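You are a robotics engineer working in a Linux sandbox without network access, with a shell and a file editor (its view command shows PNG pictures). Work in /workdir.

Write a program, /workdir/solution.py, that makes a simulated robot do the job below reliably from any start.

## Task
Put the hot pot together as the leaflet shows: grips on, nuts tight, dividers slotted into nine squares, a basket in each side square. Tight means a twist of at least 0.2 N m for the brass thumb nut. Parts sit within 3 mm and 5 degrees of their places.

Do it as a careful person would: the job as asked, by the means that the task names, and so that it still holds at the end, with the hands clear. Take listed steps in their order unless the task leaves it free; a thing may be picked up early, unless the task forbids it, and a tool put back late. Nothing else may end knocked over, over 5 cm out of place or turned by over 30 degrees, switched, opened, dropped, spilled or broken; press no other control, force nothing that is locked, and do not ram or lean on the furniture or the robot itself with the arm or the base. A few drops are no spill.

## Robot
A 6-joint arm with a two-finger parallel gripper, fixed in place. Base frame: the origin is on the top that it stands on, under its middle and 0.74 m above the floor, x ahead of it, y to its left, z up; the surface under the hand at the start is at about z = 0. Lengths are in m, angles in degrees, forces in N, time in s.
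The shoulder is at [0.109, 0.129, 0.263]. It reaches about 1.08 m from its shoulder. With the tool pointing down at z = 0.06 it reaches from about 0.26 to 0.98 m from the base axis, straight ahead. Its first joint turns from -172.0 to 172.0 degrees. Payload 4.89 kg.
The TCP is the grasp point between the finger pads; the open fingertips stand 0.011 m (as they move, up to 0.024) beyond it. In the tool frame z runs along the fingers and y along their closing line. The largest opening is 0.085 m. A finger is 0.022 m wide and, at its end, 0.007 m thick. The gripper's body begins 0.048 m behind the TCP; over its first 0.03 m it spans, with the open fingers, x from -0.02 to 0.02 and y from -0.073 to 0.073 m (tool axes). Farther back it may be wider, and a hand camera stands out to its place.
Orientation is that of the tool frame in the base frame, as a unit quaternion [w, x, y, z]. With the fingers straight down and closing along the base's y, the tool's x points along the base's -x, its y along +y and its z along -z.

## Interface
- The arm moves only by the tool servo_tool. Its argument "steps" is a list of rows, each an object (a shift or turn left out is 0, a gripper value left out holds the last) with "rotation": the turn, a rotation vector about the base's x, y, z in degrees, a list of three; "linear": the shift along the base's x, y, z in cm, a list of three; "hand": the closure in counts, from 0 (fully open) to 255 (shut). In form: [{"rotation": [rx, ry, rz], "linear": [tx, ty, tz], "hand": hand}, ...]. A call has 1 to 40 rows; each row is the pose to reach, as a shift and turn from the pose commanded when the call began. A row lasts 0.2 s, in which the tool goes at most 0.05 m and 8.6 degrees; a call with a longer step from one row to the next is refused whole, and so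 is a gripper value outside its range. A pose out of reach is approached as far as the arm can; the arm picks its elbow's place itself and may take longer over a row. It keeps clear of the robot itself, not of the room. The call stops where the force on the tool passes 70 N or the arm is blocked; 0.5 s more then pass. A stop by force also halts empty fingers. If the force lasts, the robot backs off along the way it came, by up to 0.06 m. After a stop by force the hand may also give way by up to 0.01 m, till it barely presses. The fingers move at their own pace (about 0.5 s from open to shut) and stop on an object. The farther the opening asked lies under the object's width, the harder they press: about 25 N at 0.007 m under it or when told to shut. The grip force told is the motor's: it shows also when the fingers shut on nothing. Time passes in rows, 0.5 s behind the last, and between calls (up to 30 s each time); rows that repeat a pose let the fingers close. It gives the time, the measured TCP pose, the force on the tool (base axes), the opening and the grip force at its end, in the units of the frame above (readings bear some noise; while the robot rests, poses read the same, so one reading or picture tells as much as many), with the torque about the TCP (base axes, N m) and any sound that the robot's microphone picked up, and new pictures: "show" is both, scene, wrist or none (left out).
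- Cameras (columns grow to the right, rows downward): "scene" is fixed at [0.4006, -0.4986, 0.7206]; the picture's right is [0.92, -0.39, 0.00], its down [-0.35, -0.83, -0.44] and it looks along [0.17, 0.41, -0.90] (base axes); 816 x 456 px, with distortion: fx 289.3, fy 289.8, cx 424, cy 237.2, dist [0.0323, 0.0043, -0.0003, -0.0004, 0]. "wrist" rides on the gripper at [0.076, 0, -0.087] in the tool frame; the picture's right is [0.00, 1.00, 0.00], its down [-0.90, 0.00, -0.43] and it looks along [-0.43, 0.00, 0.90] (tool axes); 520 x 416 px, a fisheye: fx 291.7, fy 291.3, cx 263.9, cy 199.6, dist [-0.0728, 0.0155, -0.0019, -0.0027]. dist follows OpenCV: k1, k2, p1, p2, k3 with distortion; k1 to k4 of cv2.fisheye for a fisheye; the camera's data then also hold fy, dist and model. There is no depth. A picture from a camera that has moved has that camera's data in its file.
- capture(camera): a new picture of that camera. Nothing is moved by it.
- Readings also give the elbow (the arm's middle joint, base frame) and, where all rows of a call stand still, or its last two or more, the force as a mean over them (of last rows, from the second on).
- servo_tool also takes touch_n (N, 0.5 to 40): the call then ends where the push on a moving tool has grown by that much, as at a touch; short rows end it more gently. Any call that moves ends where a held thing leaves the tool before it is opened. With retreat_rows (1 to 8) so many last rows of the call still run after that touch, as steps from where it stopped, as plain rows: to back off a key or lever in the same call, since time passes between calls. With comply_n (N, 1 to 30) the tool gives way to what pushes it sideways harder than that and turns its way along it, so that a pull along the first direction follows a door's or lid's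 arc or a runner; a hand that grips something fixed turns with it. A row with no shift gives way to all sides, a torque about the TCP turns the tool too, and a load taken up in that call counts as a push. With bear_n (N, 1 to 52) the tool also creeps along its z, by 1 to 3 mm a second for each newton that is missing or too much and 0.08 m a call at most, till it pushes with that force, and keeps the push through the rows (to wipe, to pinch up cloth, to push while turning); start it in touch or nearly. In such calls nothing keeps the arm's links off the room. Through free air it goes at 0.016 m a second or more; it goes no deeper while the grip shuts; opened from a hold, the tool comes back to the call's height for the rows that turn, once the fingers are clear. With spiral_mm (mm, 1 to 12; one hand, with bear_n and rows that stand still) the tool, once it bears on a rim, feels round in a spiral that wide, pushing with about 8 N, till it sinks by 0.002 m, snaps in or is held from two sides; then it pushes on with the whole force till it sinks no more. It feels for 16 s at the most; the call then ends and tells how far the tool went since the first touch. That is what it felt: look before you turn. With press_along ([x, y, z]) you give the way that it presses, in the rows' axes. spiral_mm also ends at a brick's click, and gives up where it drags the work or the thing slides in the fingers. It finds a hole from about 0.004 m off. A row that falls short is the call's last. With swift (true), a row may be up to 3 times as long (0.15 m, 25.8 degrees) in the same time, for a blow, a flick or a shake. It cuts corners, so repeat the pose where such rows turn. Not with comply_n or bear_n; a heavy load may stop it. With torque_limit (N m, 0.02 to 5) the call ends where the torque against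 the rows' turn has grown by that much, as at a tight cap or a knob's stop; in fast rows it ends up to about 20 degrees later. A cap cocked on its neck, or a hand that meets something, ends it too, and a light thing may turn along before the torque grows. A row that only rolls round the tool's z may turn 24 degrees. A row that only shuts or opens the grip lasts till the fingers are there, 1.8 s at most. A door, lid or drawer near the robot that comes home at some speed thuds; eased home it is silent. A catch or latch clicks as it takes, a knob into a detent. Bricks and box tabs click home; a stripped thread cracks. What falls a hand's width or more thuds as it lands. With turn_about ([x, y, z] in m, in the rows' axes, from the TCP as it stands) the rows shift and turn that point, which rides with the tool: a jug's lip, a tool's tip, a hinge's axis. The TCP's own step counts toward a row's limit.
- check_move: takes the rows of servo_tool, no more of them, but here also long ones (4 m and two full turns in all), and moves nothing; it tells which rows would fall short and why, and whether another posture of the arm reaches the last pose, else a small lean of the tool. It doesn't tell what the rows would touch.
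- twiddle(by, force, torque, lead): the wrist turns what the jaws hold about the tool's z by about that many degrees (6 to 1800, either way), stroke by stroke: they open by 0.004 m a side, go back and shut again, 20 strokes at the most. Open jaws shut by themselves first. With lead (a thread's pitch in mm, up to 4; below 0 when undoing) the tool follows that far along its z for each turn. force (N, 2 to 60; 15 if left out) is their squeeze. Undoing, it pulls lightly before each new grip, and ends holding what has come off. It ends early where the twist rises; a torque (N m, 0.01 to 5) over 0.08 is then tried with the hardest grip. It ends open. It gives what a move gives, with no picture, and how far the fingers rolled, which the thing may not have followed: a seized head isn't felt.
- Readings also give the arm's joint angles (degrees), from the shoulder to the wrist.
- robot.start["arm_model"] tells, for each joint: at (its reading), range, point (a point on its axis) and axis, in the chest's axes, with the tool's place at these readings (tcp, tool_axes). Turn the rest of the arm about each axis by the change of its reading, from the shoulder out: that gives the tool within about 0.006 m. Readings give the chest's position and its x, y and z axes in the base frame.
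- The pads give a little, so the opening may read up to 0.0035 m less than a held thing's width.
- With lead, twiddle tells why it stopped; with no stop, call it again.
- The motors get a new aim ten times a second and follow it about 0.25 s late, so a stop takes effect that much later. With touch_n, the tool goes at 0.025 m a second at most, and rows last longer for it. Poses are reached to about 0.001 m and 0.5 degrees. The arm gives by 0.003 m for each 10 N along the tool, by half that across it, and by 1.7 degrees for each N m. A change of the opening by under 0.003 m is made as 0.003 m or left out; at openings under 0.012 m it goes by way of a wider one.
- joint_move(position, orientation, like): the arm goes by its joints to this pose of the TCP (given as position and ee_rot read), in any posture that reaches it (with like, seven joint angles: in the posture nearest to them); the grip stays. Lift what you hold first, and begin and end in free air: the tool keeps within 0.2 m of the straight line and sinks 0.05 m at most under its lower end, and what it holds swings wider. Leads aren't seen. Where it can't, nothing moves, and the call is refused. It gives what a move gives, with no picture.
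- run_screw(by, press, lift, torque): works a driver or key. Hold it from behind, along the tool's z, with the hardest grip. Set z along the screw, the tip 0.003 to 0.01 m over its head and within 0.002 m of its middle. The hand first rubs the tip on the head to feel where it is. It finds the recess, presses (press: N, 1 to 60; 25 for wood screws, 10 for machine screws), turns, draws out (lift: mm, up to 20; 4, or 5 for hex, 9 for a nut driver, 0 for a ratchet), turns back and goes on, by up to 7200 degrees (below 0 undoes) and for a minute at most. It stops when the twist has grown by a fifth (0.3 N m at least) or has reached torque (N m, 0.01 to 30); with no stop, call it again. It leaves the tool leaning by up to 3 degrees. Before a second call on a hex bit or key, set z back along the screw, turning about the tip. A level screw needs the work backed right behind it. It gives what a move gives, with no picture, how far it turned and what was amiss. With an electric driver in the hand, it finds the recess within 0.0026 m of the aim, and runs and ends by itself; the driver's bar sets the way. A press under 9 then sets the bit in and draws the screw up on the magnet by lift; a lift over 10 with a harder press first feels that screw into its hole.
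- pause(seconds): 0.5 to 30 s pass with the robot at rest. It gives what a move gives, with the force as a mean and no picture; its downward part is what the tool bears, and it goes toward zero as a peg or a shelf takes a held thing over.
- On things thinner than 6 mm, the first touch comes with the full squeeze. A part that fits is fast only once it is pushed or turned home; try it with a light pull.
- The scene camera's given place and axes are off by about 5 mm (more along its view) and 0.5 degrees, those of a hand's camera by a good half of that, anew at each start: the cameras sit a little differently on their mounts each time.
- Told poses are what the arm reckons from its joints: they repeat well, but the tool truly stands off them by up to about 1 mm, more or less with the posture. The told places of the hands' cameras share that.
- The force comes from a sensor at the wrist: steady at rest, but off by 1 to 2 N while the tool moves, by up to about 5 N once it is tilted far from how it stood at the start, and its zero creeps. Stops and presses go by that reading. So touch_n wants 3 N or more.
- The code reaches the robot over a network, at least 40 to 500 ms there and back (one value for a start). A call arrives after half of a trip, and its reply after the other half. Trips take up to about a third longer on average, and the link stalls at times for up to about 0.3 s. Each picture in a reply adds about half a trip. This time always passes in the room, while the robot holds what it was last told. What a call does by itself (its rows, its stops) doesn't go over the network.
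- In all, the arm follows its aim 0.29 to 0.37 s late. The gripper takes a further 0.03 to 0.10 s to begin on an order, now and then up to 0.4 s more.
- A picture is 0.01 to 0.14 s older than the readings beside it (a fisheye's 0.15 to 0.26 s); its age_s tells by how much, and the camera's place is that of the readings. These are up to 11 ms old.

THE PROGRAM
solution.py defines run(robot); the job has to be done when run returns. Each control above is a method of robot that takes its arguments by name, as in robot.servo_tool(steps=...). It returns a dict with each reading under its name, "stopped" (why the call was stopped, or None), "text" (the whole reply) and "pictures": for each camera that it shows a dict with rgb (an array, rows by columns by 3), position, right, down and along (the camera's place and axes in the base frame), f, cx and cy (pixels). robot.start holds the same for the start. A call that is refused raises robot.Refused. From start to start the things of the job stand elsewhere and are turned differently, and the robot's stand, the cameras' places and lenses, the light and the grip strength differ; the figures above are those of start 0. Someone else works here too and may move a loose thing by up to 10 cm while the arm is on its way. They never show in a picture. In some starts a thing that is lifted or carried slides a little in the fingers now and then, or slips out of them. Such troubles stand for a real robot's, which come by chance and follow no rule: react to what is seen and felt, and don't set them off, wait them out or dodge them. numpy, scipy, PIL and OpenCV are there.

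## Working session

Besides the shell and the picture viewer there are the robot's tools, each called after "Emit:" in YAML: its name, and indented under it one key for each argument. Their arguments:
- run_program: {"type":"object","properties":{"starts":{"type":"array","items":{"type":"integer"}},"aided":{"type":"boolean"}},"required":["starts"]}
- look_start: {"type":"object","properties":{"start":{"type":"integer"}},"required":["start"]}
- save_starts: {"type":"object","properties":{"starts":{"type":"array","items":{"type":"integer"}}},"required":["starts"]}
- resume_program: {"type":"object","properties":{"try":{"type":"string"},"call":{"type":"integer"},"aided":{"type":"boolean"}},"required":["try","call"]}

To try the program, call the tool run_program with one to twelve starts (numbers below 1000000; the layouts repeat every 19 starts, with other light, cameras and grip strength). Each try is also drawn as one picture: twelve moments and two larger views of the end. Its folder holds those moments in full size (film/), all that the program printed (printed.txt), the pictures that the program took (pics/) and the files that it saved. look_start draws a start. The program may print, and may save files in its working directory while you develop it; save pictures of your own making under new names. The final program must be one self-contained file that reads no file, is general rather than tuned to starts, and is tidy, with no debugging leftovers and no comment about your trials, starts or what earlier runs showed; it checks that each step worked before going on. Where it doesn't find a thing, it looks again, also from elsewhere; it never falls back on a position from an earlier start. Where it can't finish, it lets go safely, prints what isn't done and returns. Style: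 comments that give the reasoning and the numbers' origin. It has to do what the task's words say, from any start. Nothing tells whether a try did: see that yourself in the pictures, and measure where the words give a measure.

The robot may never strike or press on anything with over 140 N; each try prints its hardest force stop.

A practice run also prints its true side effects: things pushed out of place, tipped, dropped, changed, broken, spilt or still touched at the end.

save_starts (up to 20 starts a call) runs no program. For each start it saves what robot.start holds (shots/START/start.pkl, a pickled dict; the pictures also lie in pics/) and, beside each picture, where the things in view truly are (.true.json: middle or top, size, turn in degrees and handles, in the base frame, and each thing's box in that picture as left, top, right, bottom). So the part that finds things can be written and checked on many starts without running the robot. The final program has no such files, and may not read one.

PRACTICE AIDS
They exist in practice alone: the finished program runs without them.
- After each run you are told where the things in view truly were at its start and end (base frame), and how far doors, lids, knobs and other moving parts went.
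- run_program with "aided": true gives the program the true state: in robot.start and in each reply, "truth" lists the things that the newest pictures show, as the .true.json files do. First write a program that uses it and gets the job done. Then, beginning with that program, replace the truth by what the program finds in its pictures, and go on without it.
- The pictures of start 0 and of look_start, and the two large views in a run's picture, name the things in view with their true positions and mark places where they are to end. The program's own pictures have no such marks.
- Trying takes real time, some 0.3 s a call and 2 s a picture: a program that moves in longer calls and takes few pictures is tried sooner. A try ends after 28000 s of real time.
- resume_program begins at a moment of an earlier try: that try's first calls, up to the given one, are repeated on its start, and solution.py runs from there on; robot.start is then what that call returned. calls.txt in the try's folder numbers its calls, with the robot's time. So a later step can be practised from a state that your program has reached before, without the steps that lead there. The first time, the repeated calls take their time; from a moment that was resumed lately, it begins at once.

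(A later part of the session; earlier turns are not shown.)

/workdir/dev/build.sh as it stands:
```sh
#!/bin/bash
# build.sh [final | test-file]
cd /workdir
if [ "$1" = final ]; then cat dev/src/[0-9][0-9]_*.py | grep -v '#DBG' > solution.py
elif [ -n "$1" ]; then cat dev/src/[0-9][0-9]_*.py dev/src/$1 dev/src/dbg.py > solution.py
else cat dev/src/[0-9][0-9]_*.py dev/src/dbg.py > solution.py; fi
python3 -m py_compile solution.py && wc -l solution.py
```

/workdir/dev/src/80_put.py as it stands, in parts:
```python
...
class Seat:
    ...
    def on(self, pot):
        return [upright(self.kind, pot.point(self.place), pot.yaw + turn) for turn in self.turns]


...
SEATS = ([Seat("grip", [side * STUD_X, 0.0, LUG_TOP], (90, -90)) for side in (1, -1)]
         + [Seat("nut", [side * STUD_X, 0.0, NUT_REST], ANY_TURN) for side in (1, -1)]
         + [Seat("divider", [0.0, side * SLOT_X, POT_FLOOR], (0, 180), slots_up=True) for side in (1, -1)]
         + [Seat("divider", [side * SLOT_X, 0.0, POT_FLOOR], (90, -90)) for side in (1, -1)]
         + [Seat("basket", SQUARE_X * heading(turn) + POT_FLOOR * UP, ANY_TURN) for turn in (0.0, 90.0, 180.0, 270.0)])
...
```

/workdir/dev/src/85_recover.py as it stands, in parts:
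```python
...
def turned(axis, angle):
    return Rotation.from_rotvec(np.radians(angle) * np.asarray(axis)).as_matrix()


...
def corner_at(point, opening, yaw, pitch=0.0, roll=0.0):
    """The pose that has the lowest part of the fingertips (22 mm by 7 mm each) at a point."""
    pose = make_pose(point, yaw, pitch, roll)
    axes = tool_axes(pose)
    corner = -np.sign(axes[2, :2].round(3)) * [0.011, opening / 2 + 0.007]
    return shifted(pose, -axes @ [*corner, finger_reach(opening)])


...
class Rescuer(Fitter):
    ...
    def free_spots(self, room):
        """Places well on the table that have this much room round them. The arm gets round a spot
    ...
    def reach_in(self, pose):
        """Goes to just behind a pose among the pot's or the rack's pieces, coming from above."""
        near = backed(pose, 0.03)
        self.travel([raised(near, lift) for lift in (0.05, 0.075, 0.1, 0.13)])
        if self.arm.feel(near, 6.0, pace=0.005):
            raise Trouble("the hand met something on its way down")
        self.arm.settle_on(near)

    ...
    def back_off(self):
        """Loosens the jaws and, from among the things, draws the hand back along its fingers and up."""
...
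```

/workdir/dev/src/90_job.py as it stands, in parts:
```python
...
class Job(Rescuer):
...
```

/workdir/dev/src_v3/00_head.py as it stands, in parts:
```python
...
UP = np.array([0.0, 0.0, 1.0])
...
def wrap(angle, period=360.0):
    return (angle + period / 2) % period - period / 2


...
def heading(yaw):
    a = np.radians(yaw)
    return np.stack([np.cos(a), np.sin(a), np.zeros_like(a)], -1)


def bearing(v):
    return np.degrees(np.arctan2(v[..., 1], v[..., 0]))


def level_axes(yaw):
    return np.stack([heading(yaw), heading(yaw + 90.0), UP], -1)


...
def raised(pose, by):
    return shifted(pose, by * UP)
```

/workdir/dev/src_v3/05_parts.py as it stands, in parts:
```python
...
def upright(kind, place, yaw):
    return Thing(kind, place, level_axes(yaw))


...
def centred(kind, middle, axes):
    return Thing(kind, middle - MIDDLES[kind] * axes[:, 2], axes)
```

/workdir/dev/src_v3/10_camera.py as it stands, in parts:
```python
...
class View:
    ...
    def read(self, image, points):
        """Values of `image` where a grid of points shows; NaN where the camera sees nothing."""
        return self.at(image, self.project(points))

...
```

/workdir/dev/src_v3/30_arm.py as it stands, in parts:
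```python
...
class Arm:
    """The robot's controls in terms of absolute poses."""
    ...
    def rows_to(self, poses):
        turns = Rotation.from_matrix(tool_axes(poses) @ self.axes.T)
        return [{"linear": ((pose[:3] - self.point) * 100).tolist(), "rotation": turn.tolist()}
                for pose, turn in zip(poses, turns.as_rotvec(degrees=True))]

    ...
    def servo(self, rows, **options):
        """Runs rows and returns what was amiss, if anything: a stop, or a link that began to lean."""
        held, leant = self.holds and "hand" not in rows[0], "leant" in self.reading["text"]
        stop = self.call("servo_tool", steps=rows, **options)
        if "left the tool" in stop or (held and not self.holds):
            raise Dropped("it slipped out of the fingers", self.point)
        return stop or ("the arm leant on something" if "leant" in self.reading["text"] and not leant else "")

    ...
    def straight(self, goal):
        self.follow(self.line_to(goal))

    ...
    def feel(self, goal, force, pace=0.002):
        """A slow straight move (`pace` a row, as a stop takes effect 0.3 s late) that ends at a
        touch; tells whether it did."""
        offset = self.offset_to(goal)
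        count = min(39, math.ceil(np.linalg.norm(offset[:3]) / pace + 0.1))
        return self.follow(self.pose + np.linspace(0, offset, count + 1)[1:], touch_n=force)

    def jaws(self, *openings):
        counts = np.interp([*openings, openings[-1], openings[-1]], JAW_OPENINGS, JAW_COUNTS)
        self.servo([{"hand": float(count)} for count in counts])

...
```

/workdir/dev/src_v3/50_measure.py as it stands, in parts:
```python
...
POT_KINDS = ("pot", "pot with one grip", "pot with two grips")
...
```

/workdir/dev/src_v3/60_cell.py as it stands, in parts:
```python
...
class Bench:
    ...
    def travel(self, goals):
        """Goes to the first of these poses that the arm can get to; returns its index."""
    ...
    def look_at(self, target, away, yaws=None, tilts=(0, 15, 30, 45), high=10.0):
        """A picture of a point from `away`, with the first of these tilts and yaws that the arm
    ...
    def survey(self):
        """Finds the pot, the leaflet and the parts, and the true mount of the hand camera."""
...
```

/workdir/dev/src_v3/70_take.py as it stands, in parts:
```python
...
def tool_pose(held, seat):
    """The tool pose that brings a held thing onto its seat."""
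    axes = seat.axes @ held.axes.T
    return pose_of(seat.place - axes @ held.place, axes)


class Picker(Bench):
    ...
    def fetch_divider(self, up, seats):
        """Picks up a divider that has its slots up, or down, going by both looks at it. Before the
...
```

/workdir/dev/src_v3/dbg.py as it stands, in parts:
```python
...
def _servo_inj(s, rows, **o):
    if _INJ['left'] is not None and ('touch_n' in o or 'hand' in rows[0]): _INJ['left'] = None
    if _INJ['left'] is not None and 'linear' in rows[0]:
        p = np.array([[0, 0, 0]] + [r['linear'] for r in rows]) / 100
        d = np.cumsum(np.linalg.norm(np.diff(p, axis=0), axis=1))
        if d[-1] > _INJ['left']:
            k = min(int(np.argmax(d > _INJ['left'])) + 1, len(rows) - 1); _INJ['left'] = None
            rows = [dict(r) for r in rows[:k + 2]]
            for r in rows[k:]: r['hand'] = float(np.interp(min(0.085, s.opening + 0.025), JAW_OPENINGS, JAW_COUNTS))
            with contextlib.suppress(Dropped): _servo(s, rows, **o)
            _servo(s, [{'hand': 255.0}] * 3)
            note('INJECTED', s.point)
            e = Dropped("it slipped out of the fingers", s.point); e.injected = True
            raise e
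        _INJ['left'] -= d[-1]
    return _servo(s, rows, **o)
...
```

View /workdir/v/a.png

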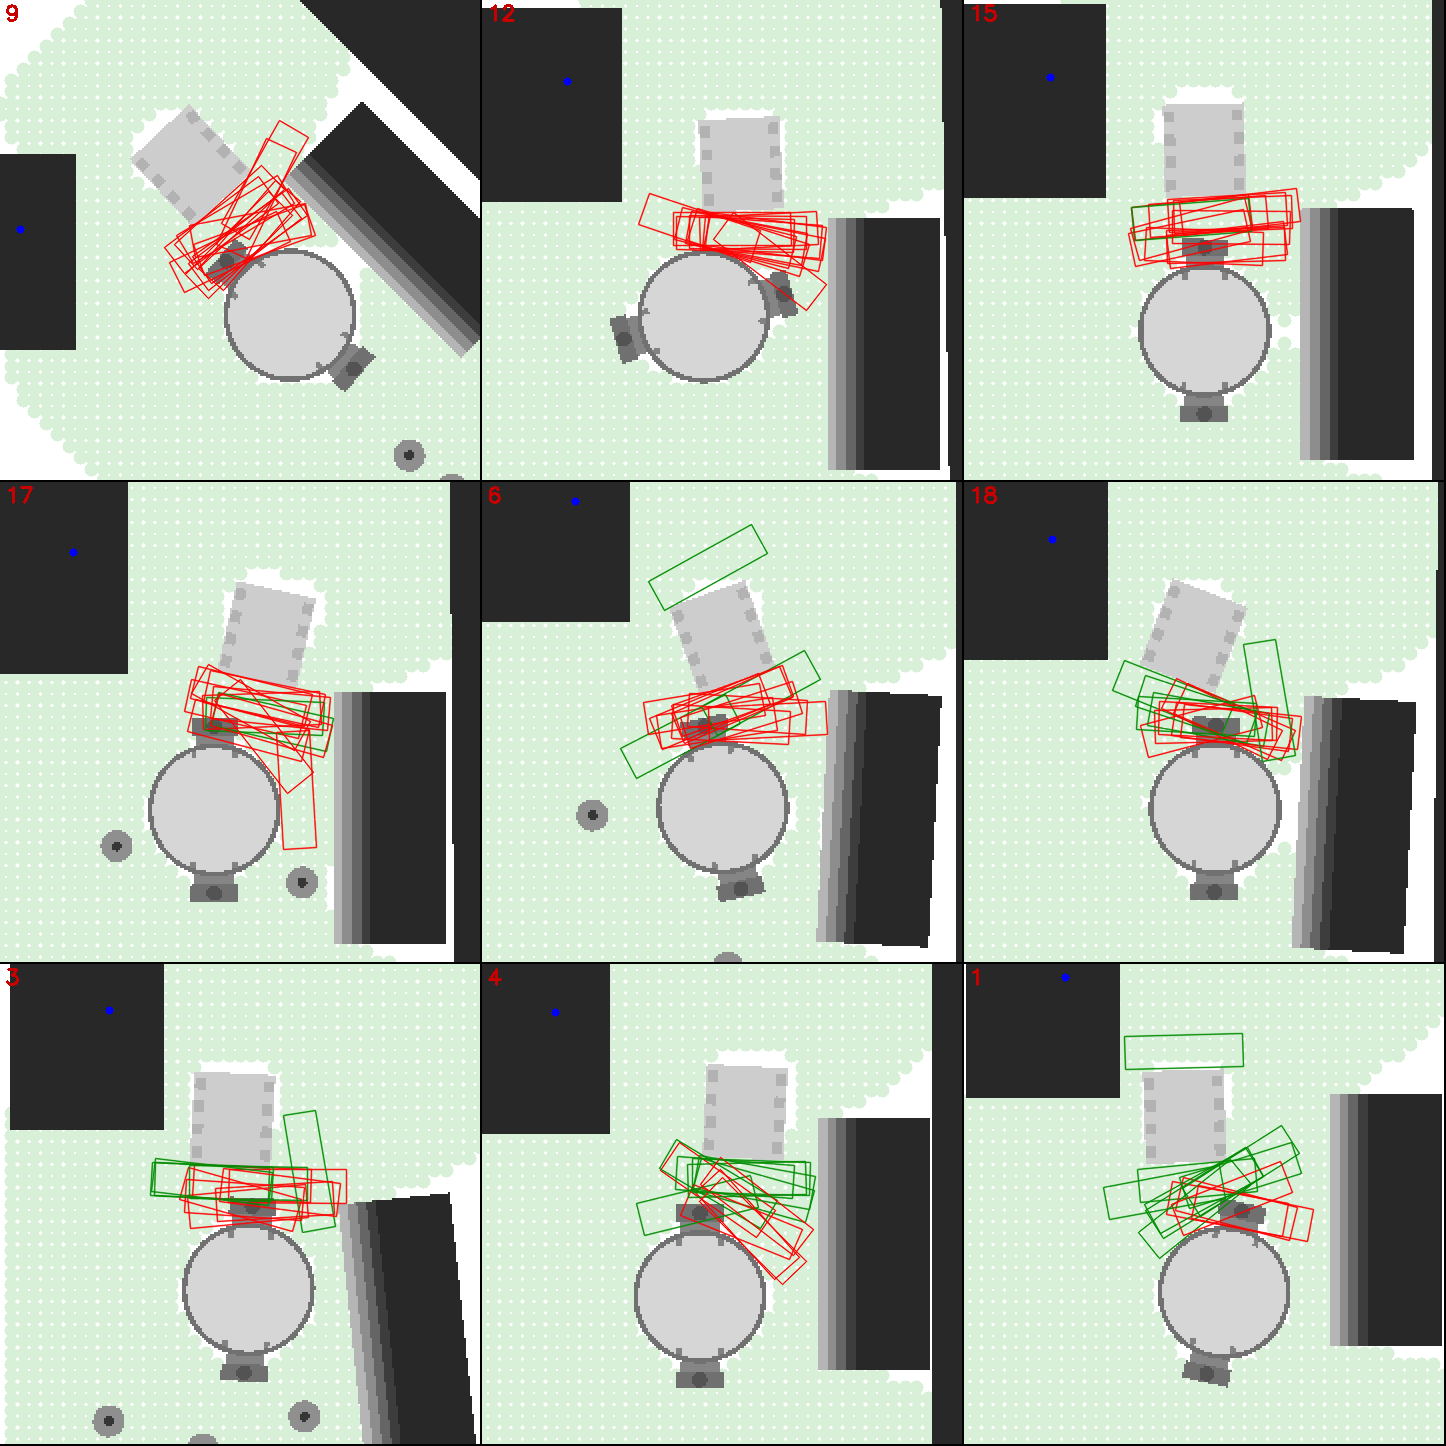

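```bash
cd /workdir/dev; cat src/00_head.py | sed -n 28,100p; sed -n 1,198p src/30_arm.py
```

```text
class NoWay(Trouble):
    """A move was not begun, since the arm would not get there freely."""


class Stuck(NoWay):
    """A move ended short of its goal."""


class Astray(Trouble):
    """A part is not where or how it should be, but somewhere near `spot`."""

    def __init__(self, message, spot):
        super().__init__(message)
        self.spot = spot


class Dropped(Astray):
    """What the hand held has left it."""


def unit(v):
    return v / np.linalg.norm(v, axis=-1, keepdims=True)


def wrap(angle, period=360.0):
    return (angle + period / 2) % period - period / 2


def apart(a, b):
    return math.hypot(a[0] - b[0], a[1] - b[1])


def heading(yaw):
    a = np.radians(yaw)
    return np.stack([np.cos(a), np.sin(a), np.zeros_like(a)], -1)


def bearing(v):
    return np.degrees(np.arctan2(v[..., 1], v[..., 0]))


def level_axes(yaw):
    return np.stack([heading(yaw), heading(yaw + 90.0), UP], -1)


def tool_axes(pose):
    """The tool's x, y and z as columns, for one pose or for many."""
    ahead, left = heading(pose[..., 3]), heading(pose[..., 3] + 90.0)
    pitch, roll = np.radians(pose[..., 4:5]), np.radians(pose[..., 5:6])
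    down = ahead * np.sin(pitch) - UP * np.cos(pitch)
    return np.stack([-ahead * np.cos(pitch) - UP * np.sin(pitch), left * np.cos(roll) + down * np.sin(roll),
                     down * np.cos(roll) - left * np.sin(roll)], -1)


def make_pose(point, yaw, pitch=0.0, roll=0.0):
    return np.array([*point, yaw, pitch, roll], float)


def pose_of(point, axes):
    x, y, z = axes.T
    return make_pose(point, bearing(-x), *np.degrees([math.asin(-x[2]), math.atan2(-y[2], -z[2])]))


def shifted(pose, by):
    """A pose shifted by one vector, or by each of many."""
    return pose + np.concatenate([by, np.zeros_like(by)], -1)


def raised(pose, by):
    return shifted(pose, by * UP)


# ---------------------------------------------------------------------------------- moving

# Openings that the jaws reach at these closure counts, as the gripper reads them.
JAW_OPENINGS = [0.0, 0.0099, 0.0211, 0.0320, 0.0419, 0.0640, 0.0851]
JAW_COUNTS = [255, 224, 192, 160, 128, 64, 0]
ROW_SHIFT, ROW_TURN = 0.042, 7.0               # a row may go 0.05 m and 8.6 degrees


def to_polar(pose):
    """[radius, bearing, z, yaw from the arm's plane, pitch, roll] about the first joint. Paths that
    are straight in these terms neither cut through the base nor wind the wrist past its stop."""
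    out = pose[:3] - SHOULDER
    swing = posture(pose[None])[1][0]
    yaw = swing + wrap(pose[3] - swing)
    return np.array([math.hypot(out[0], out[1]), bearing(out), pose[2], yaw - bearing(out), *pose[4:]])


def from_polar(polar):
    flat = SHOULDER + polar[:, :1] * heading(polar[:, 1])
    return np.column_stack([flat[:, :2], polar[:, 2], polar[:, 3] + polar[:, 1], polar[:, 4:]])


def in_rows(dense):
    """Picks rows from a densely sampled path, starting and ending gently."""
    turns = Rotation.from_matrix(tool_axes(dense))
    cost = np.maximum(np.linalg.norm(np.diff(dense[:, :3], axis=0), axis=1) / ROW_SHIFT,
                      np.degrees((turns[1:] * turns[:-1].inv()).magnitude()) / ROW_TURN)
    along = np.concatenate([[0.0], np.cumsum(cost + 1e-9)])
    count = math.ceil(along[-1]) + 2
    pace = np.minimum(1.0, 0.4 * np.minimum(np.arange(count) + 1, count - np.arange(count)))
    at = np.cumsum(pace) / pace.sum() * along[-1]
    return np.column_stack([np.interp(at, along, column) for column in dense.T])


def polar_path(corners):
    legs = [from_polar(np.linspace(a, b, 30)) for a, b in zip(corners, corners[1:])]
    return in_rows(np.vstack(legs))


def above(polar, height):
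    """A polar pose raised to `height`, and drawn in as far as the arm's reach then calls for."""
    if polar[2] >= height:
        return polar
    options = np.array([[polar[0] - inward, polar[1], height, *polar[3:]] for inward in np.arange(0.0, 0.1, 0.01)])
    return options[np.argmax(posture(from_polar(options))[0] > 0.002)]


def is_free(rows, start, balls, blocks, margin):
    """Whether these rows keep `margin` off everything. From a start that is closer than that to
    something, they have to lead steadily out. In passing, the arm may use a little of the reach
    that is kept in reserve."""
    poses = np.vstack([start, rows, (rows[1:] + rows[:-1]) / 2])
    gaps = clearance(poses, balls, blocks, overreach=0.004)
    leaving = max(gaps[0], -0.05) - 0.002 + 0.1 * np.linalg.norm(poses[:, :3] - start[:3], axis=1)
    return (gaps >= np.minimum(margin, leaving))[1:].all()


def route(start, goal, balls, blocks, lowest):
    """Rows that go up to at least `lowest`, across and down, 15 mm off everything or at need 6 mm
    (or as far off as the ends are); or None. Where no plain arc will do, the arm swings before or
    after it changes its reach, or turns the hand at mid reach, if need be well ahead of the pole."""
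    ends = clearance(np.array([start, goal]), balls, blocks)
    if ends[1] < 0:
        return None
    a, b = to_polar(start), to_polar(goal)
    half, ahead = (a + b) / 2, np.array([1.0, 0.7, 1.0, 1.0, 1.0, 1.0])
    detours = ([], [(a[0], half)], [(b[0], half)], *([(radius, a), (radius, b)] for radius in (0.55, 0.75, 0.42)),
               [(a[0], (a + half) / 2), (0.55, half), (0.55, b)], [(b[0] - 0.1, b)],
               [(0.75, a * ahead), (0.75, b * ahead)])
    for margin, detour, height in itertools.product((0.015, 0.006), detours, lowest + np.array([0.0, 0.05, 0.12, 0.2])):
        over_a, over_b = above(a, height), above(b, height)
        level = max(over_a[2], over_b[2])
        rows = polar_path([a, over_a, *([radius, c[1], level, *c[3:]] for radius, c in detour), over_b, b])
        if is_free(rows, start, balls, blocks, np.clip(ends.min() - 0.002, 0.0, margin)):
            return rows
    return None


class Arm:
    """The robot's controls in terms of absolute poses."""

    def __init__(self, robot):
        self.robot = robot
        self.mount = np.zeros(6)
        self.bias = np.zeros(3)
        self.sightings = []
        self.take(robot.start)

    def take(self, reading):
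        """Keeps a reading. Rows count from the last commanded pose, which is taken to be the
        measured one; so each move also works off the small error that the last one left."""
        self.reading = reading
        w, x, y, z = reading["ee_rot"]
        self.point = np.array(reading["position"], float) - self.bias
        self.axes = Rotation.from_quat([x, y, z, w]).as_matrix()
        self.opening, self.force = reading["opening"], np.array(reading["ft_force"], float)
        return reading

    @property
    def pose(self):
        return pose_of(self.point, self.axes)

    @property
    def holds(self):
        """Whether the jaws press on something; the thinnest thing, a divider, reads about 1.5 mm."""
        return self.reading["grip_force"] > 3.0 and self.opening > 0.0007

    def rows_to(self, poses):
        turns = Rotation.from_matrix(tool_axes(poses) @ self.axes.T)
        return [{"linear": ((pose[:3] - self.point) * 100).tolist(), "rotation": turn.tolist()}
                for pose, turn in zip(poses, turns.as_rotvec(degrees=True))]

    def call(self, control, **arguments):
        """Works one of the robot's controls; returns why it was stopped, if it was."""
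        try:
            return self.take(getattr(self.robot, control)(**arguments))["stopped"] or ""
        except self.robot.Refused as refusal:
            raise Trouble(f"{control} was refused: {refusal}") from refusal

    def servo(self, rows, **options):
        """Runs rows and returns what was amiss, if anything: a stop, or a link that began to lean."""
        held, leant = self.holds and "hand" not in rows[0], "leant" in self.reading["text"]
        stop = self.call("servo_tool", steps=rows, **options)
        if "left the tool" in stop or (held and not self.holds):
            raise Dropped("it slipped out of the fingers", self.point)
        return stop or ("the arm leant on something" if "leant" in self.reading["text"] and not leant else "")

    def follow(self, poses, **options):
        """Runs through the poses and comes to rest; tells whether a touch that was asked for ended
        that. From anything else that stops it, the arm draws back the way it came."""
        most = 22 if np.ptp(poses[:, 3]) > 90 else 39      # a call stays under half a turn
        for part in np.array_split(poses, math.ceil(len(poses) / most)):
            path, rows = np.vstack([self.pose, part]), self.rows_to(part)
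            stop = self.servo(rows + rows[-1:], **options)
            if "force" in stop and "touch_n" in options:
                return True
            if stop:
                here = np.argmin([np.abs(self.offset_to(pose) * [1, 1, 1, 0.005, 0.005, 0.005]).sum() for pose in path])
                self.servo(self.rows_to(self.line_to(path[max(0, here - 2)])))
            if stop or "out of reach" in self.reading["text"]:
                raise Stuck(f"a move ended early: {stop or 'out of reach'}")
        return False

    def offset_to(self, goal):
        offset = goal - self.pose
        offset[3] = wrap(offset[3])
        return offset

    def line_to(self, goal):
        return in_rows(self.pose + np.linspace(0, self.offset_to(goal), 10))

    def straight(self, goal):
        self.follow(self.line_to(goal))

    def settle_on(self, goal):
        """Each move ends up to 1 mm and 0.5 degrees off, so it is repeated for a better end."""
        for _ in range(4):
            offset = self.offset_to(goal)
            if np.abs(offset[:3]).max() < 0.00025 and np.abs(offset[3:]).max() < 0.15:
                break
            self.straight(goal)

    def feel(self, goal, force, pace=0.002):
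        """A slow straight move (`pace` a row, as a stop takes effect 0.3 s late) that ends at a
        touch; tells whether it did."""
        offset = self.offset_to(goal)
        count = min(39, math.ceil(np.linalg.norm(offset[:3]) / pace + 0.1))
        return self.follow(self.pose + np.linspace(0, offset, count + 1)[1:], touch_n=force)

    def jaws(self, *openings):
        counts = np.interp([*openings, openings[-1], openings[-1]], JAW_OPENINGS, JAW_COUNTS)
        self.servo([{"hand": float(count)} for count in counts])

    def shut_on(self, width, over):
        """Shuts the jaws and tells whether they stop on a thing this wide, or up to `over` wider.
        From wide open the fingertips swing down fast, and could ram the table. So on a wide thing
        they go in the gripper's smallest steps, to 7 mm under its width, which gives the full squeeze."""
        self.jaws(*np.arange(width - 0.007, self.opening - 0.003, 0.0035)[::-1] if width > 0.04 else [0.0])
        note('shut', width, self.opening, self.reading['grip_force'], self.pose, self.reading['ft_force'])  #DBG
        return self.holds and -min(0.004, width / 2) < self.opening - width < over

    def look(self):
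        """A picture from the hand, after a rest longer than the picture's age."""
        self.servo([{}] * 2, show="wrist")
        view = View(self.reading["pictures"]["wrist"], self.opening, self.mount)
        self.sightings.append((view.told_axes, self.reading["position"] - view.told_place))
        return view

    def find_bias(self):
        """The told places of the tool and of its camera disagree by up to a millimetre, the same
        way all over the table. Pictures taken all ways round tell that from the fixed step
        between the two; from here on the tool is read in the camera's terms."""
        design = np.vstack([np.hstack([axes, np.eye(3)[:, :2]]) for axes, _ in self.sightings])
        steps = np.concatenate([step for _, step in self.sightings])
        self.bias[:2] = np.linalg.lstsq(design, steps, rcond=None)[0][3:]
        self.take(self.reading)
```

```bash
cd /workdir/dev; cat > src/t11.py <<'E'

def run(robot):
    j = Job(robot); j.survey()
    j.filled += SEATS[:4]
    class Kinds(list):
        def __getitem__(s, i): return 'pot'
    global POT_KINDS; POT_KINDS = Kinds()
    j.arm.jaws(0.085); j.fetch_divider(True, SEATS[4].on(j.pot))
    spot = j.free_spots(0.19)[0]
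    goal = raised(tool_pose(j.held, upright('divider', spot, bearing(spot))), 0.05)
    j.travel([goal]); goal[5] += 35; goal[2] -= 0.03; j.arm.straight(goal); j.arm.jaws(0.04); j.held = None; j.back_off()
    def true(near):
        j.look_at(near, 0.25)
        t = [t for t in j.arm.reading['truth'] if t['name'] == 'divider' and 20 < t['tilt'] < 160][0]
        x = heading(t['yaw']); return centred('divider', np.array([*t['centre'][:2], 0.001]), np.column_stack([x, UP, np.cross(x, UP)]))
    d = true(spot)
    trials = [(0.0, 0.03, 90, 0, 0, 30, 0.0), (0.0, 0.06, 90, 0, 0, -30, 0.0), (0.07, 0.03, 90, 0, 0, 30, 0.07), (0.07, 0.03, 90, 0, 0, -30, -0.08),
              (0.07, 0.03, 90, 0, 0, 30, -0.03), (0.07, 0.03, 90, 0, 0.06, 0, 0), (0.07, 0.03, 90, -0.08, 0, -25, 0), (0.07, 0.03, 90, 0.08, 0, 25, 0),
              (0.0, 0.03, 90, -0.08, 0, -25, 0), (0.0, 0.03, 90, 0.08, 0, 25, 0), (0.08, 0.014, 0, 0, 0, -25, -0.08), (0.0, 0.03, 90, 0, -0.06, 0, 0)]
    for x, opening, turn, along, across, angle, about in trials:
        yaw = bearing(d.axes[:, 0]); j.arm.jaws(opening)
        tap = d.middle + x * heading(yaw) + 0.005 * UP
        pose = min((corner_at(tap, opening, yaw + turn + k) for k in (0, 180)), key=lambda p: abs(wrap(p[3] - bearing(spot))))
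        j.reach_in(pose); j.arm.feel(raised(pose, -0.01), 4.0)
        pivot = d.middle + about * heading(yaw); t = np.linspace(0, 1, 30)
        move = lambda p, s: pivot + turned(UP, s * angle) @ (p - pivot) + s * (along * heading(yaw) + across * heading(yaw + 90))
        p0 = j.arm.pose
        poses = np.array([[*move(p0[:3], s), p0[3] + s * angle, *p0[4:]] for s in t])
        j.arm.servo(j.arm.rows_to(poses), bear_n=10.0, press_along=[0, 0, -1]); f = j.arm.reading['ft_force']; tq = j.arm.reading['ft_torque']
        j.arm.straight(raised(j.arm.pose, 0.005)); j.back_off()
        want = move(d.middle, 1.0); e = true(want)
        miss = (e.middle - want) @ level_axes(yaw + angle) * 1e3
        got = wrap(bearing(e.axes[:, 0]) - yaw, 180.0)
        print((x, opening, turn, along, across, angle, about), 'turned %.0f' % got, 'miss', miss[:2].round(0), f, tq)
        x_ = heading(yaw + got); d = centred('divider', e.middle, np.column_stack([x_, UP, np.cross(x_, UP)]))
E
./build.sh t11.py
```

```text
2758 solution.py
```

Emit:
run_program:
  starts: [12,34]
  aided: true

```text
start 12: the program crashed; ended at 91 s after 36 calls; force stops 0; side effects: divider is still touched; picture: runs/065_start12/film.png
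truly, at the start (base frame, m): 
truly, at the end (base frame, m): hot pot middle [0.297, -0.411, 0.042], turned 16.0 degrees; divider middle [0.359, -0.085, 0.149], turned 3.0 degrees; divider middle [0.361, -0.125, 0.039], turned 3.0 degrees; divider middle [0.363, -0.165, 0.039], turned 3.0 degrees; divider middle [0.365, -0.205, 0.039], turned 3.0 degrees; dipping basket middle [0.253, -0.637, 0.055], turned 22.0 degrees; dipping basket middle [0.128, -0.712, 0.055], turned 165.0 degrees; dipping basket middle [0.415, -0.909, 0.055], turned 44.0 degrees; dipping basket middle [0.432, -0.631, 0.055], turned 34.0 degrees; wooden grip middle [0.434, -0.768, 0.007], turned -135.0 degrees; wooden grip middle [0.335, -0.791, 0.007], turned -130.0 degrees; brass thumb nut middle [0.172, -0.788, 0.007], turned -76.0 degrees; brass thumb nut middle [0.215, -0.87, 0.007], turned 108.0 degrees; divider rack middle [0.362, -0.145, 0.014], turned -87.0 degrees
Traceback (most recent call last):
  File "solution.py", line 2719, in run
    try: _run(spy)
         ~~~~^^^^^
  File "solution.py", line 2664, in run
    spot = j.free_spots(0.19)[0]
           ~~~~~~~~~~~~~~~~~~^^^
IndexError: list index out of range

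start 34: the program crashed; ended at 106 s after 39 calls; force stops 0; side effects: divider is still touched; picture: runs/065_start34/film.png
truly, at the start (base frame, m): 
truly, at the end (base frame, m): hot pot middle [0.331, -0.442, 0.042], turned -90.0 degrees; divider middle [0.329, -0.066, 0.15], turned 2.0 degrees; divider middle [0.329, -0.106, 0.039], turned 2.0 degrees; divider middle [0.331, -0.146, 0.039], turned 2.0 degrees; divider middle [0.332, -0.186, 0.039], turned 2.0 degrees; dipping basket middle [0.276, -0.736, 0.055], turned 22.0 degrees; dipping basket middle [0.146, -0.938, 0.055], turned 4.0 degrees; dipping basket middle [0.108, -0.67, 0.055], turned -101.0 degrees; dipping basket middle [0.148, -0.471, 0.055], turned 111.0 degrees; wooden grip middle [0.435, -0.758, 0.007], turned 120.0 degrees; wooden grip middle [0.428, -0.927, 0.007], turned -35.0 degrees; brass thumb nut middle [0.06, -0.732, 0.007], turned 98.0 degrees; brass thumb nut middle [0.203, -0.858, 0.007], turned -128.0 degrees; divider rack middle [0.33, -0.126, 0.014], turned -88.0 degrees
Traceback (most recent call last):
  File "solution.py", line 2719, in run
    try: _run(spy)
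         ~~~~^^^^^
  File "solution.py", line 2664, in run
    spot = j.free_spots(0.19)[0]
           ~~~~~~~~~~~~~~~~~~^^^
IndexError: list index out of range
```

```bash
cd /workdir/dev; sed -i 's/spot = j.free_spots(0.19)\[0\]/spot = np.array([0.53, 0.17, 0.0])/' src/t11.py; ./build.sh t11.py
```

```text
2758 solution.py
```

Emit:
run_program:
  starts: [12,34]
  aided: true

```text
start 12: the program crashed; ended at 100 s after 41 calls; force stops 0; side effects: none; picture: runs/066_start12/film.png
truly, at the start (base frame, m): 
truly, at the end (base frame, m): hot pot middle [0.297, -0.411, 0.042], turned 16.0 degrees; divider middle [0.485, 0.088, 0.001], turned 10.0 degrees; divider middle [0.361, -0.126, 0.039], turned 3.0 degrees; divider middle [0.363, -0.165, 0.039], turned 3.0 degrees; divider middle [0.365, -0.205, 0.039], turned 3.0 degrees; dipping basket middle [0.253, -0.637, 0.055], turned 22.0 degrees; dipping basket middle [0.128, -0.712, 0.055], turned 165.0 degrees; dipping basket middle [0.415, -0.909, 0.055], turned 44.0 degrees; dipping basket middle [0.432, -0.631, 0.055], turned 34.0 degrees; wooden grip middle [0.434, -0.768, 0.007], turned -135.0 degrees; wooden grip middle [0.335, -0.791, 0.007], turned -130.0 degrees; brass thumb nut middle [0.172, -0.788, 0.007], turned -76.0 degrees; brass thumb nut middle [0.215, -0.87, 0.007], turned 108.0 degrees; divider rack middle [0.362, -0.146, 0.014], turned -87.0 degrees
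Traceback (most recent call last):
  File "solution.py", line 2719, in run
    try: _run(spy)
         ~~~~^^^^^
  File "solution.py", line 2666, in run
    j.travel([goal]); goal[5] += 35; goal[2] -= 0.03; j.arm.straight(goal); j.arm.jaws(0.04); j.held = None; j.back_off()
    ~~~~~~~~^^^^^^^^
  File "solution.py", line 1331, in travel
    self.arm.follow(rows)
    ~~~~~~~~~~~~~~~^^^^^^
  File "solution.py", line 581, in follow
    stop = self.servo(rows + rows[-1:], **options)
  File "solution.py", line 2748, in _servo_inj
    return _servo(s, rows, **o)
  File "solution.py", line 572, in servo
    raise Dropped("it slipped out of the fingers", self.point)
<run_path>.Dropped: it slipped out of the fingers

start 34: the program crashed; ended at 196 s after 72 calls; force stops 0; side effects: none; picture: runs/066_start34/film.png
truly, at the start (base frame, m): 
truly, at the end (base frame, m): hot pot middle [0.331, -0.442, 0.042], turned -90.0 degrees; divider middle [0.53, 0.16, 0.001], turned 25.0 degrees; divider middle [0.329, -0.106, 0.039], turned 2.0 degrees; divider middle [0.331, -0.146, 0.039], turned 2.0 degrees; divider middle [0.332, -0.186, 0.039], turned 2.0 degrees; dipping basket middle [0.276, -0.736, 0.055], turned 22.0 degrees; dipping basket middle [0.146, -0.938, 0.055], turned 4.0 degrees; dipping basket middle [0.108, -0.67, 0.055], turned -101.0 degrees; dipping basket middle [0.148, -0.471, 0.055], turned 111.0 degrees; wooden grip middle [0.435, -0.758, 0.007], turned 120.0 degrees; wooden grip middle [0.428, -0.927, 0.007], turned -35.0 degrees; brass thumb nut middle [0.06, -0.732, 0.007], turned 98.0 degrees; brass thumb nut middle [0.203, -0.858, 0.007], turned -128.0 degrees; divider rack middle [0.33, -0.126, 0.014], turned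 -88.0 degrees
(0.0, 0.03, 90, 0, 0, 30, 0.0) turned 0 miss [0. 0.] [0.3, 1.2, 9.5] [0.08, -0.06, -0.1]
Traceback (most recent call last):
  File "solution.py", line 2719, in run
    try: _run(spy)
         ~~~~^^^^^
  File "solution.py", line 2685, in run
    j.arm.straight(raised(j.arm.pose, 0.005)); j.back_off()
    ~~~~~~~~~~~~~~^^^^^^^^^^^^^^^^^^^^^^^^^^^
  File "solution.py", line 600, in straight
    self.follow(self.line_to(goal))
    ~~~~~~~~~~~^^^^^^^^^^^^^^^^^^^^
  File "solution.py", line 581, in follow
    stop = self.servo(rows + rows[-1:], **options)
  File "solution.py", line 2748, in _servo_inj
    return _servo(s, rows, **o)
  File "solution.py", line 572, in servo
    raise Dropped("it slipped out of the fingers", self.point)
<run_path>.Dropped: it slipped out of the fingers
```

```bash
cd /workdir/dev; cat > /tmp/e.py <<'E'
s=open('src/t11.py').read()
s=s.replace("    j.travel([goal]); goal[5] += 35; goal[2] -= 0.03; j.arm.straight(goal); j.arm.jaws(0.04); j.held = None; j.back_off()\n",
"    with contextlib.suppress(Dropped):\n        j.travel([goal]); goal[5] += 35; goal[2] -= 0.03; j.arm.straight(goal); j.arm.jaws(0.04)\n    j.held = None; j.back_off()\n    Arm.holds = False\n")
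open('src/t11.py','w').write(s)
E
python /tmp/e.py; ./build.sh t11.py
```

```text
2761 solution.py
```

Emit:
run_program:
  starts: [12,34]
  aided: true

```text
start 12: the program ran to its end; ended at 559 s after 227 calls; force stops 0; side effects: none; picture: runs/067_start12/film.png
truly, at the start (base frame, m): 
truly, at the end (base frame, m): hot pot middle [0.297, -0.411, 0.042], turned 16.0 degrees; divider middle [0.522, 0.059, 0.001], turned -5.0 degrees; divider middle [0.361, -0.125, 0.039], turned 3.0 degrees; divider middle [0.363, -0.165, 0.039], turned 3.0 degrees; divider middle [0.365, -0.205, 0.039], turned 3.0 degrees; dipping basket middle [0.253, -0.637, 0.055], turned 22.0 degrees; dipping basket middle [0.128, -0.712, 0.055], turned 165.0 degrees; dipping basket middle [0.415, -0.909, 0.055], turned 44.0 degrees; dipping basket middle [0.432, -0.631, 0.055], turned 34.0 degrees; wooden grip middle [0.434, -0.768, 0.007], turned -135.0 degrees; wooden grip middle [0.335, -0.791, 0.007], turned -130.0 degrees; brass thumb nut middle [0.172, -0.788, 0.007], turned -76.0 degrees; brass thumb nut middle [0.215, -0.87, 0.007], turned 108.0 degrees; divider rack middle [0.362, -0.145, 0.014], turned -87.0 degrees
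(0.0, 0.03, 90, 0, 0, 30, 0.0) turned 0 miss [-1.  1.] [1.1, 1.3, 9.3] [0.08, 0.07, -0.08]
(0.0, 0.06, 90, 0, 0, -30, 0.0) turned 0 miss [0. 0.] [0.2, -0.9, 10.1] [-0.12, -0.01, 0.08]
(0.07, 0.03, 90, 0, 0, 30, 0.07) turned 0 miss [ 9. 35.] [-0.7, 1.3, 11.5] [0.06, 0.12, -0.08]
(0.07, 0.03, 90, 0, 0, -30, -0.08) turned -24 miss [2. 2.] [0.5, 5.2, 11.3] [-0.08, 0.18, -0.04]
(0.07, 0.03, 90, 0, 0, 30, -0.03) turned 15 miss [3. 2.] [0.3, -0.6, 8.7] [0.07, 0.11, -0.01]
(0.07, 0.03, 90, 0, 0.06, 0, 0) turned 7 miss [  2. -16.] [0.8, -3.1, 9.4] [-0.2, 0.08, 0.03]
(0.07, 0.03, 90, -0.08, 0, -25, 0) turned -21 miss [11. -2.] [2.9, 1.9, 9.0] [0.01, 0.0, 0.02]
(0.07, 0.03, 90, 0.08, 0, 25, 0) turned 12 miss [-25.  17.] [-3.7, -2.4, 11.0] [-0.13, 0.26, -0.02]
(0.0, 0.03, 90, -0.08, 0, -25, 0) turned -9 miss [18.  5.] [3.4, 1.1, 9.5] [-0.05, -0.1, 0.05]
(0.0, 0.03, 90, 0.08, 0, 25, 0) turned 10 miss [-17.   4.] [-3.6, 1.0, 9.1] [-0.1, 0.03, -0.07]
(0.08, 0.014, 0, 0, 0, -25, -0.08) turned -19 miss [-0.  8.] [-1.4, 3.7, 9.2] [0.09, 0.01, -0.01]
(0.0, 0.03, 90, 0, -0.06, 0, 0) turned -2 miss [ 3. 10.] [0.7, 4.9, 10.5] [-0.07, 0.17, -0.04]

start 34: the program crashed; ended at 377 s after 136 calls; force stops 0; side effects: divider on the floor; picture: runs/067_start34/film.png
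truly, at the start (base frame, m): 
truly, at the end (base frame, m): hot pot middle [0.331, -0.442, 0.042], turned -90.0 degrees; divider middle [0.328, -0.066, 0.039], turned 2.0 degrees; divider middle [0.616, 0.21, -0.739], turned 36.0 degrees; divider middle [0.331, -0.146, 0.039], turned 2.0 degrees; divider middle [0.332, -0.186, 0.039], turned 2.0 degrees; dipping basket middle [0.276, -0.736, 0.055], turned 22.0 degrees; dipping basket middle [0.146, -0.938, 0.055], turned 4.0 degrees; dipping basket middle [0.108, -0.67, 0.055], turned -101.0 degrees; dipping basket middle [0.148, -0.471, 0.055], turned 111.0 degrees; wooden grip middle [0.435, -0.758, 0.007], turned 120.0 degrees; wooden grip middle [0.428, -0.927, 0.007], turned -35.0 degrees; brass thumb nut middle [0.06, -0.732, 0.007], turned 98.0 degrees; brass thumb nut middle [0.203, -0.858, 0.007], turned -128.0 degrees; divider rack middle [0.33, -0.126, 0.014], turned -88.0 degrees
(0.0, 0.03, 90, 0, 0, 30, 0.0) turned 1 miss [0. 0.] [-2.1, 2.5, 9.7] [0.01, 0.05, -0.11]
(0.0, 0.06, 90, 0, 0, -30, 0.0) turned -1 miss [0. 0.] [0.8, 0.3, 9.2] [-0.11, -0.15, 0.14]
(0.07, 0.03, 90, 0, 0, 30, 0.07) turned 1 miss [ 8. 33.] [-0.4, -0.3, 8.3] [-0.01, 0.11, -0.08]
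(0.07, 0.03, 90, 0, 0, -30, -0.08) turned -27 miss [ 0. -0.] [-2.0, 3.3, 11.7] [0.12, 0.01, 0.09]
(0.07, 0.03, 90, 0, 0, 30, -0.03) turned 18 miss [2. 7.] [1.7, -3.1, 10.3] [0.0, -0.03, -0.02]
(0.07, 0.03, 90, 0, 0.06, 0, 0) turned 18 miss [100. -18.] [-0.4, 2.5, -1.0] [0.06, -0.09, -0.05]
Traceback (most recent call last):
  File "solution.py", line 2722, in run
    try: _run(spy)
         ~~~~^^^^^
  File "solution.py", line 2682, in run
    j.reach_in(pose); j.arm.feel(raised(pose, -0.01), 4.0)
    ~~~~~~~~~~^^^^^^
  File "solution.py", line 2331, in reach_in
    self.travel([raised(near, lift) for lift in (0.05, 0.075, 0.1, 0.13)])
    ~~~~~~~~~~~^^^^^^^^^^^^^^^^^^^^^^^^^^^^^^^^^^^^^^^^^^^^^^^^^^^^^^^^^^^
  File "solution.py", line 1338, in travel
    raise NoWay("the arm has no free way there")
<run_path>.NoWay: the arm has no free way there
```

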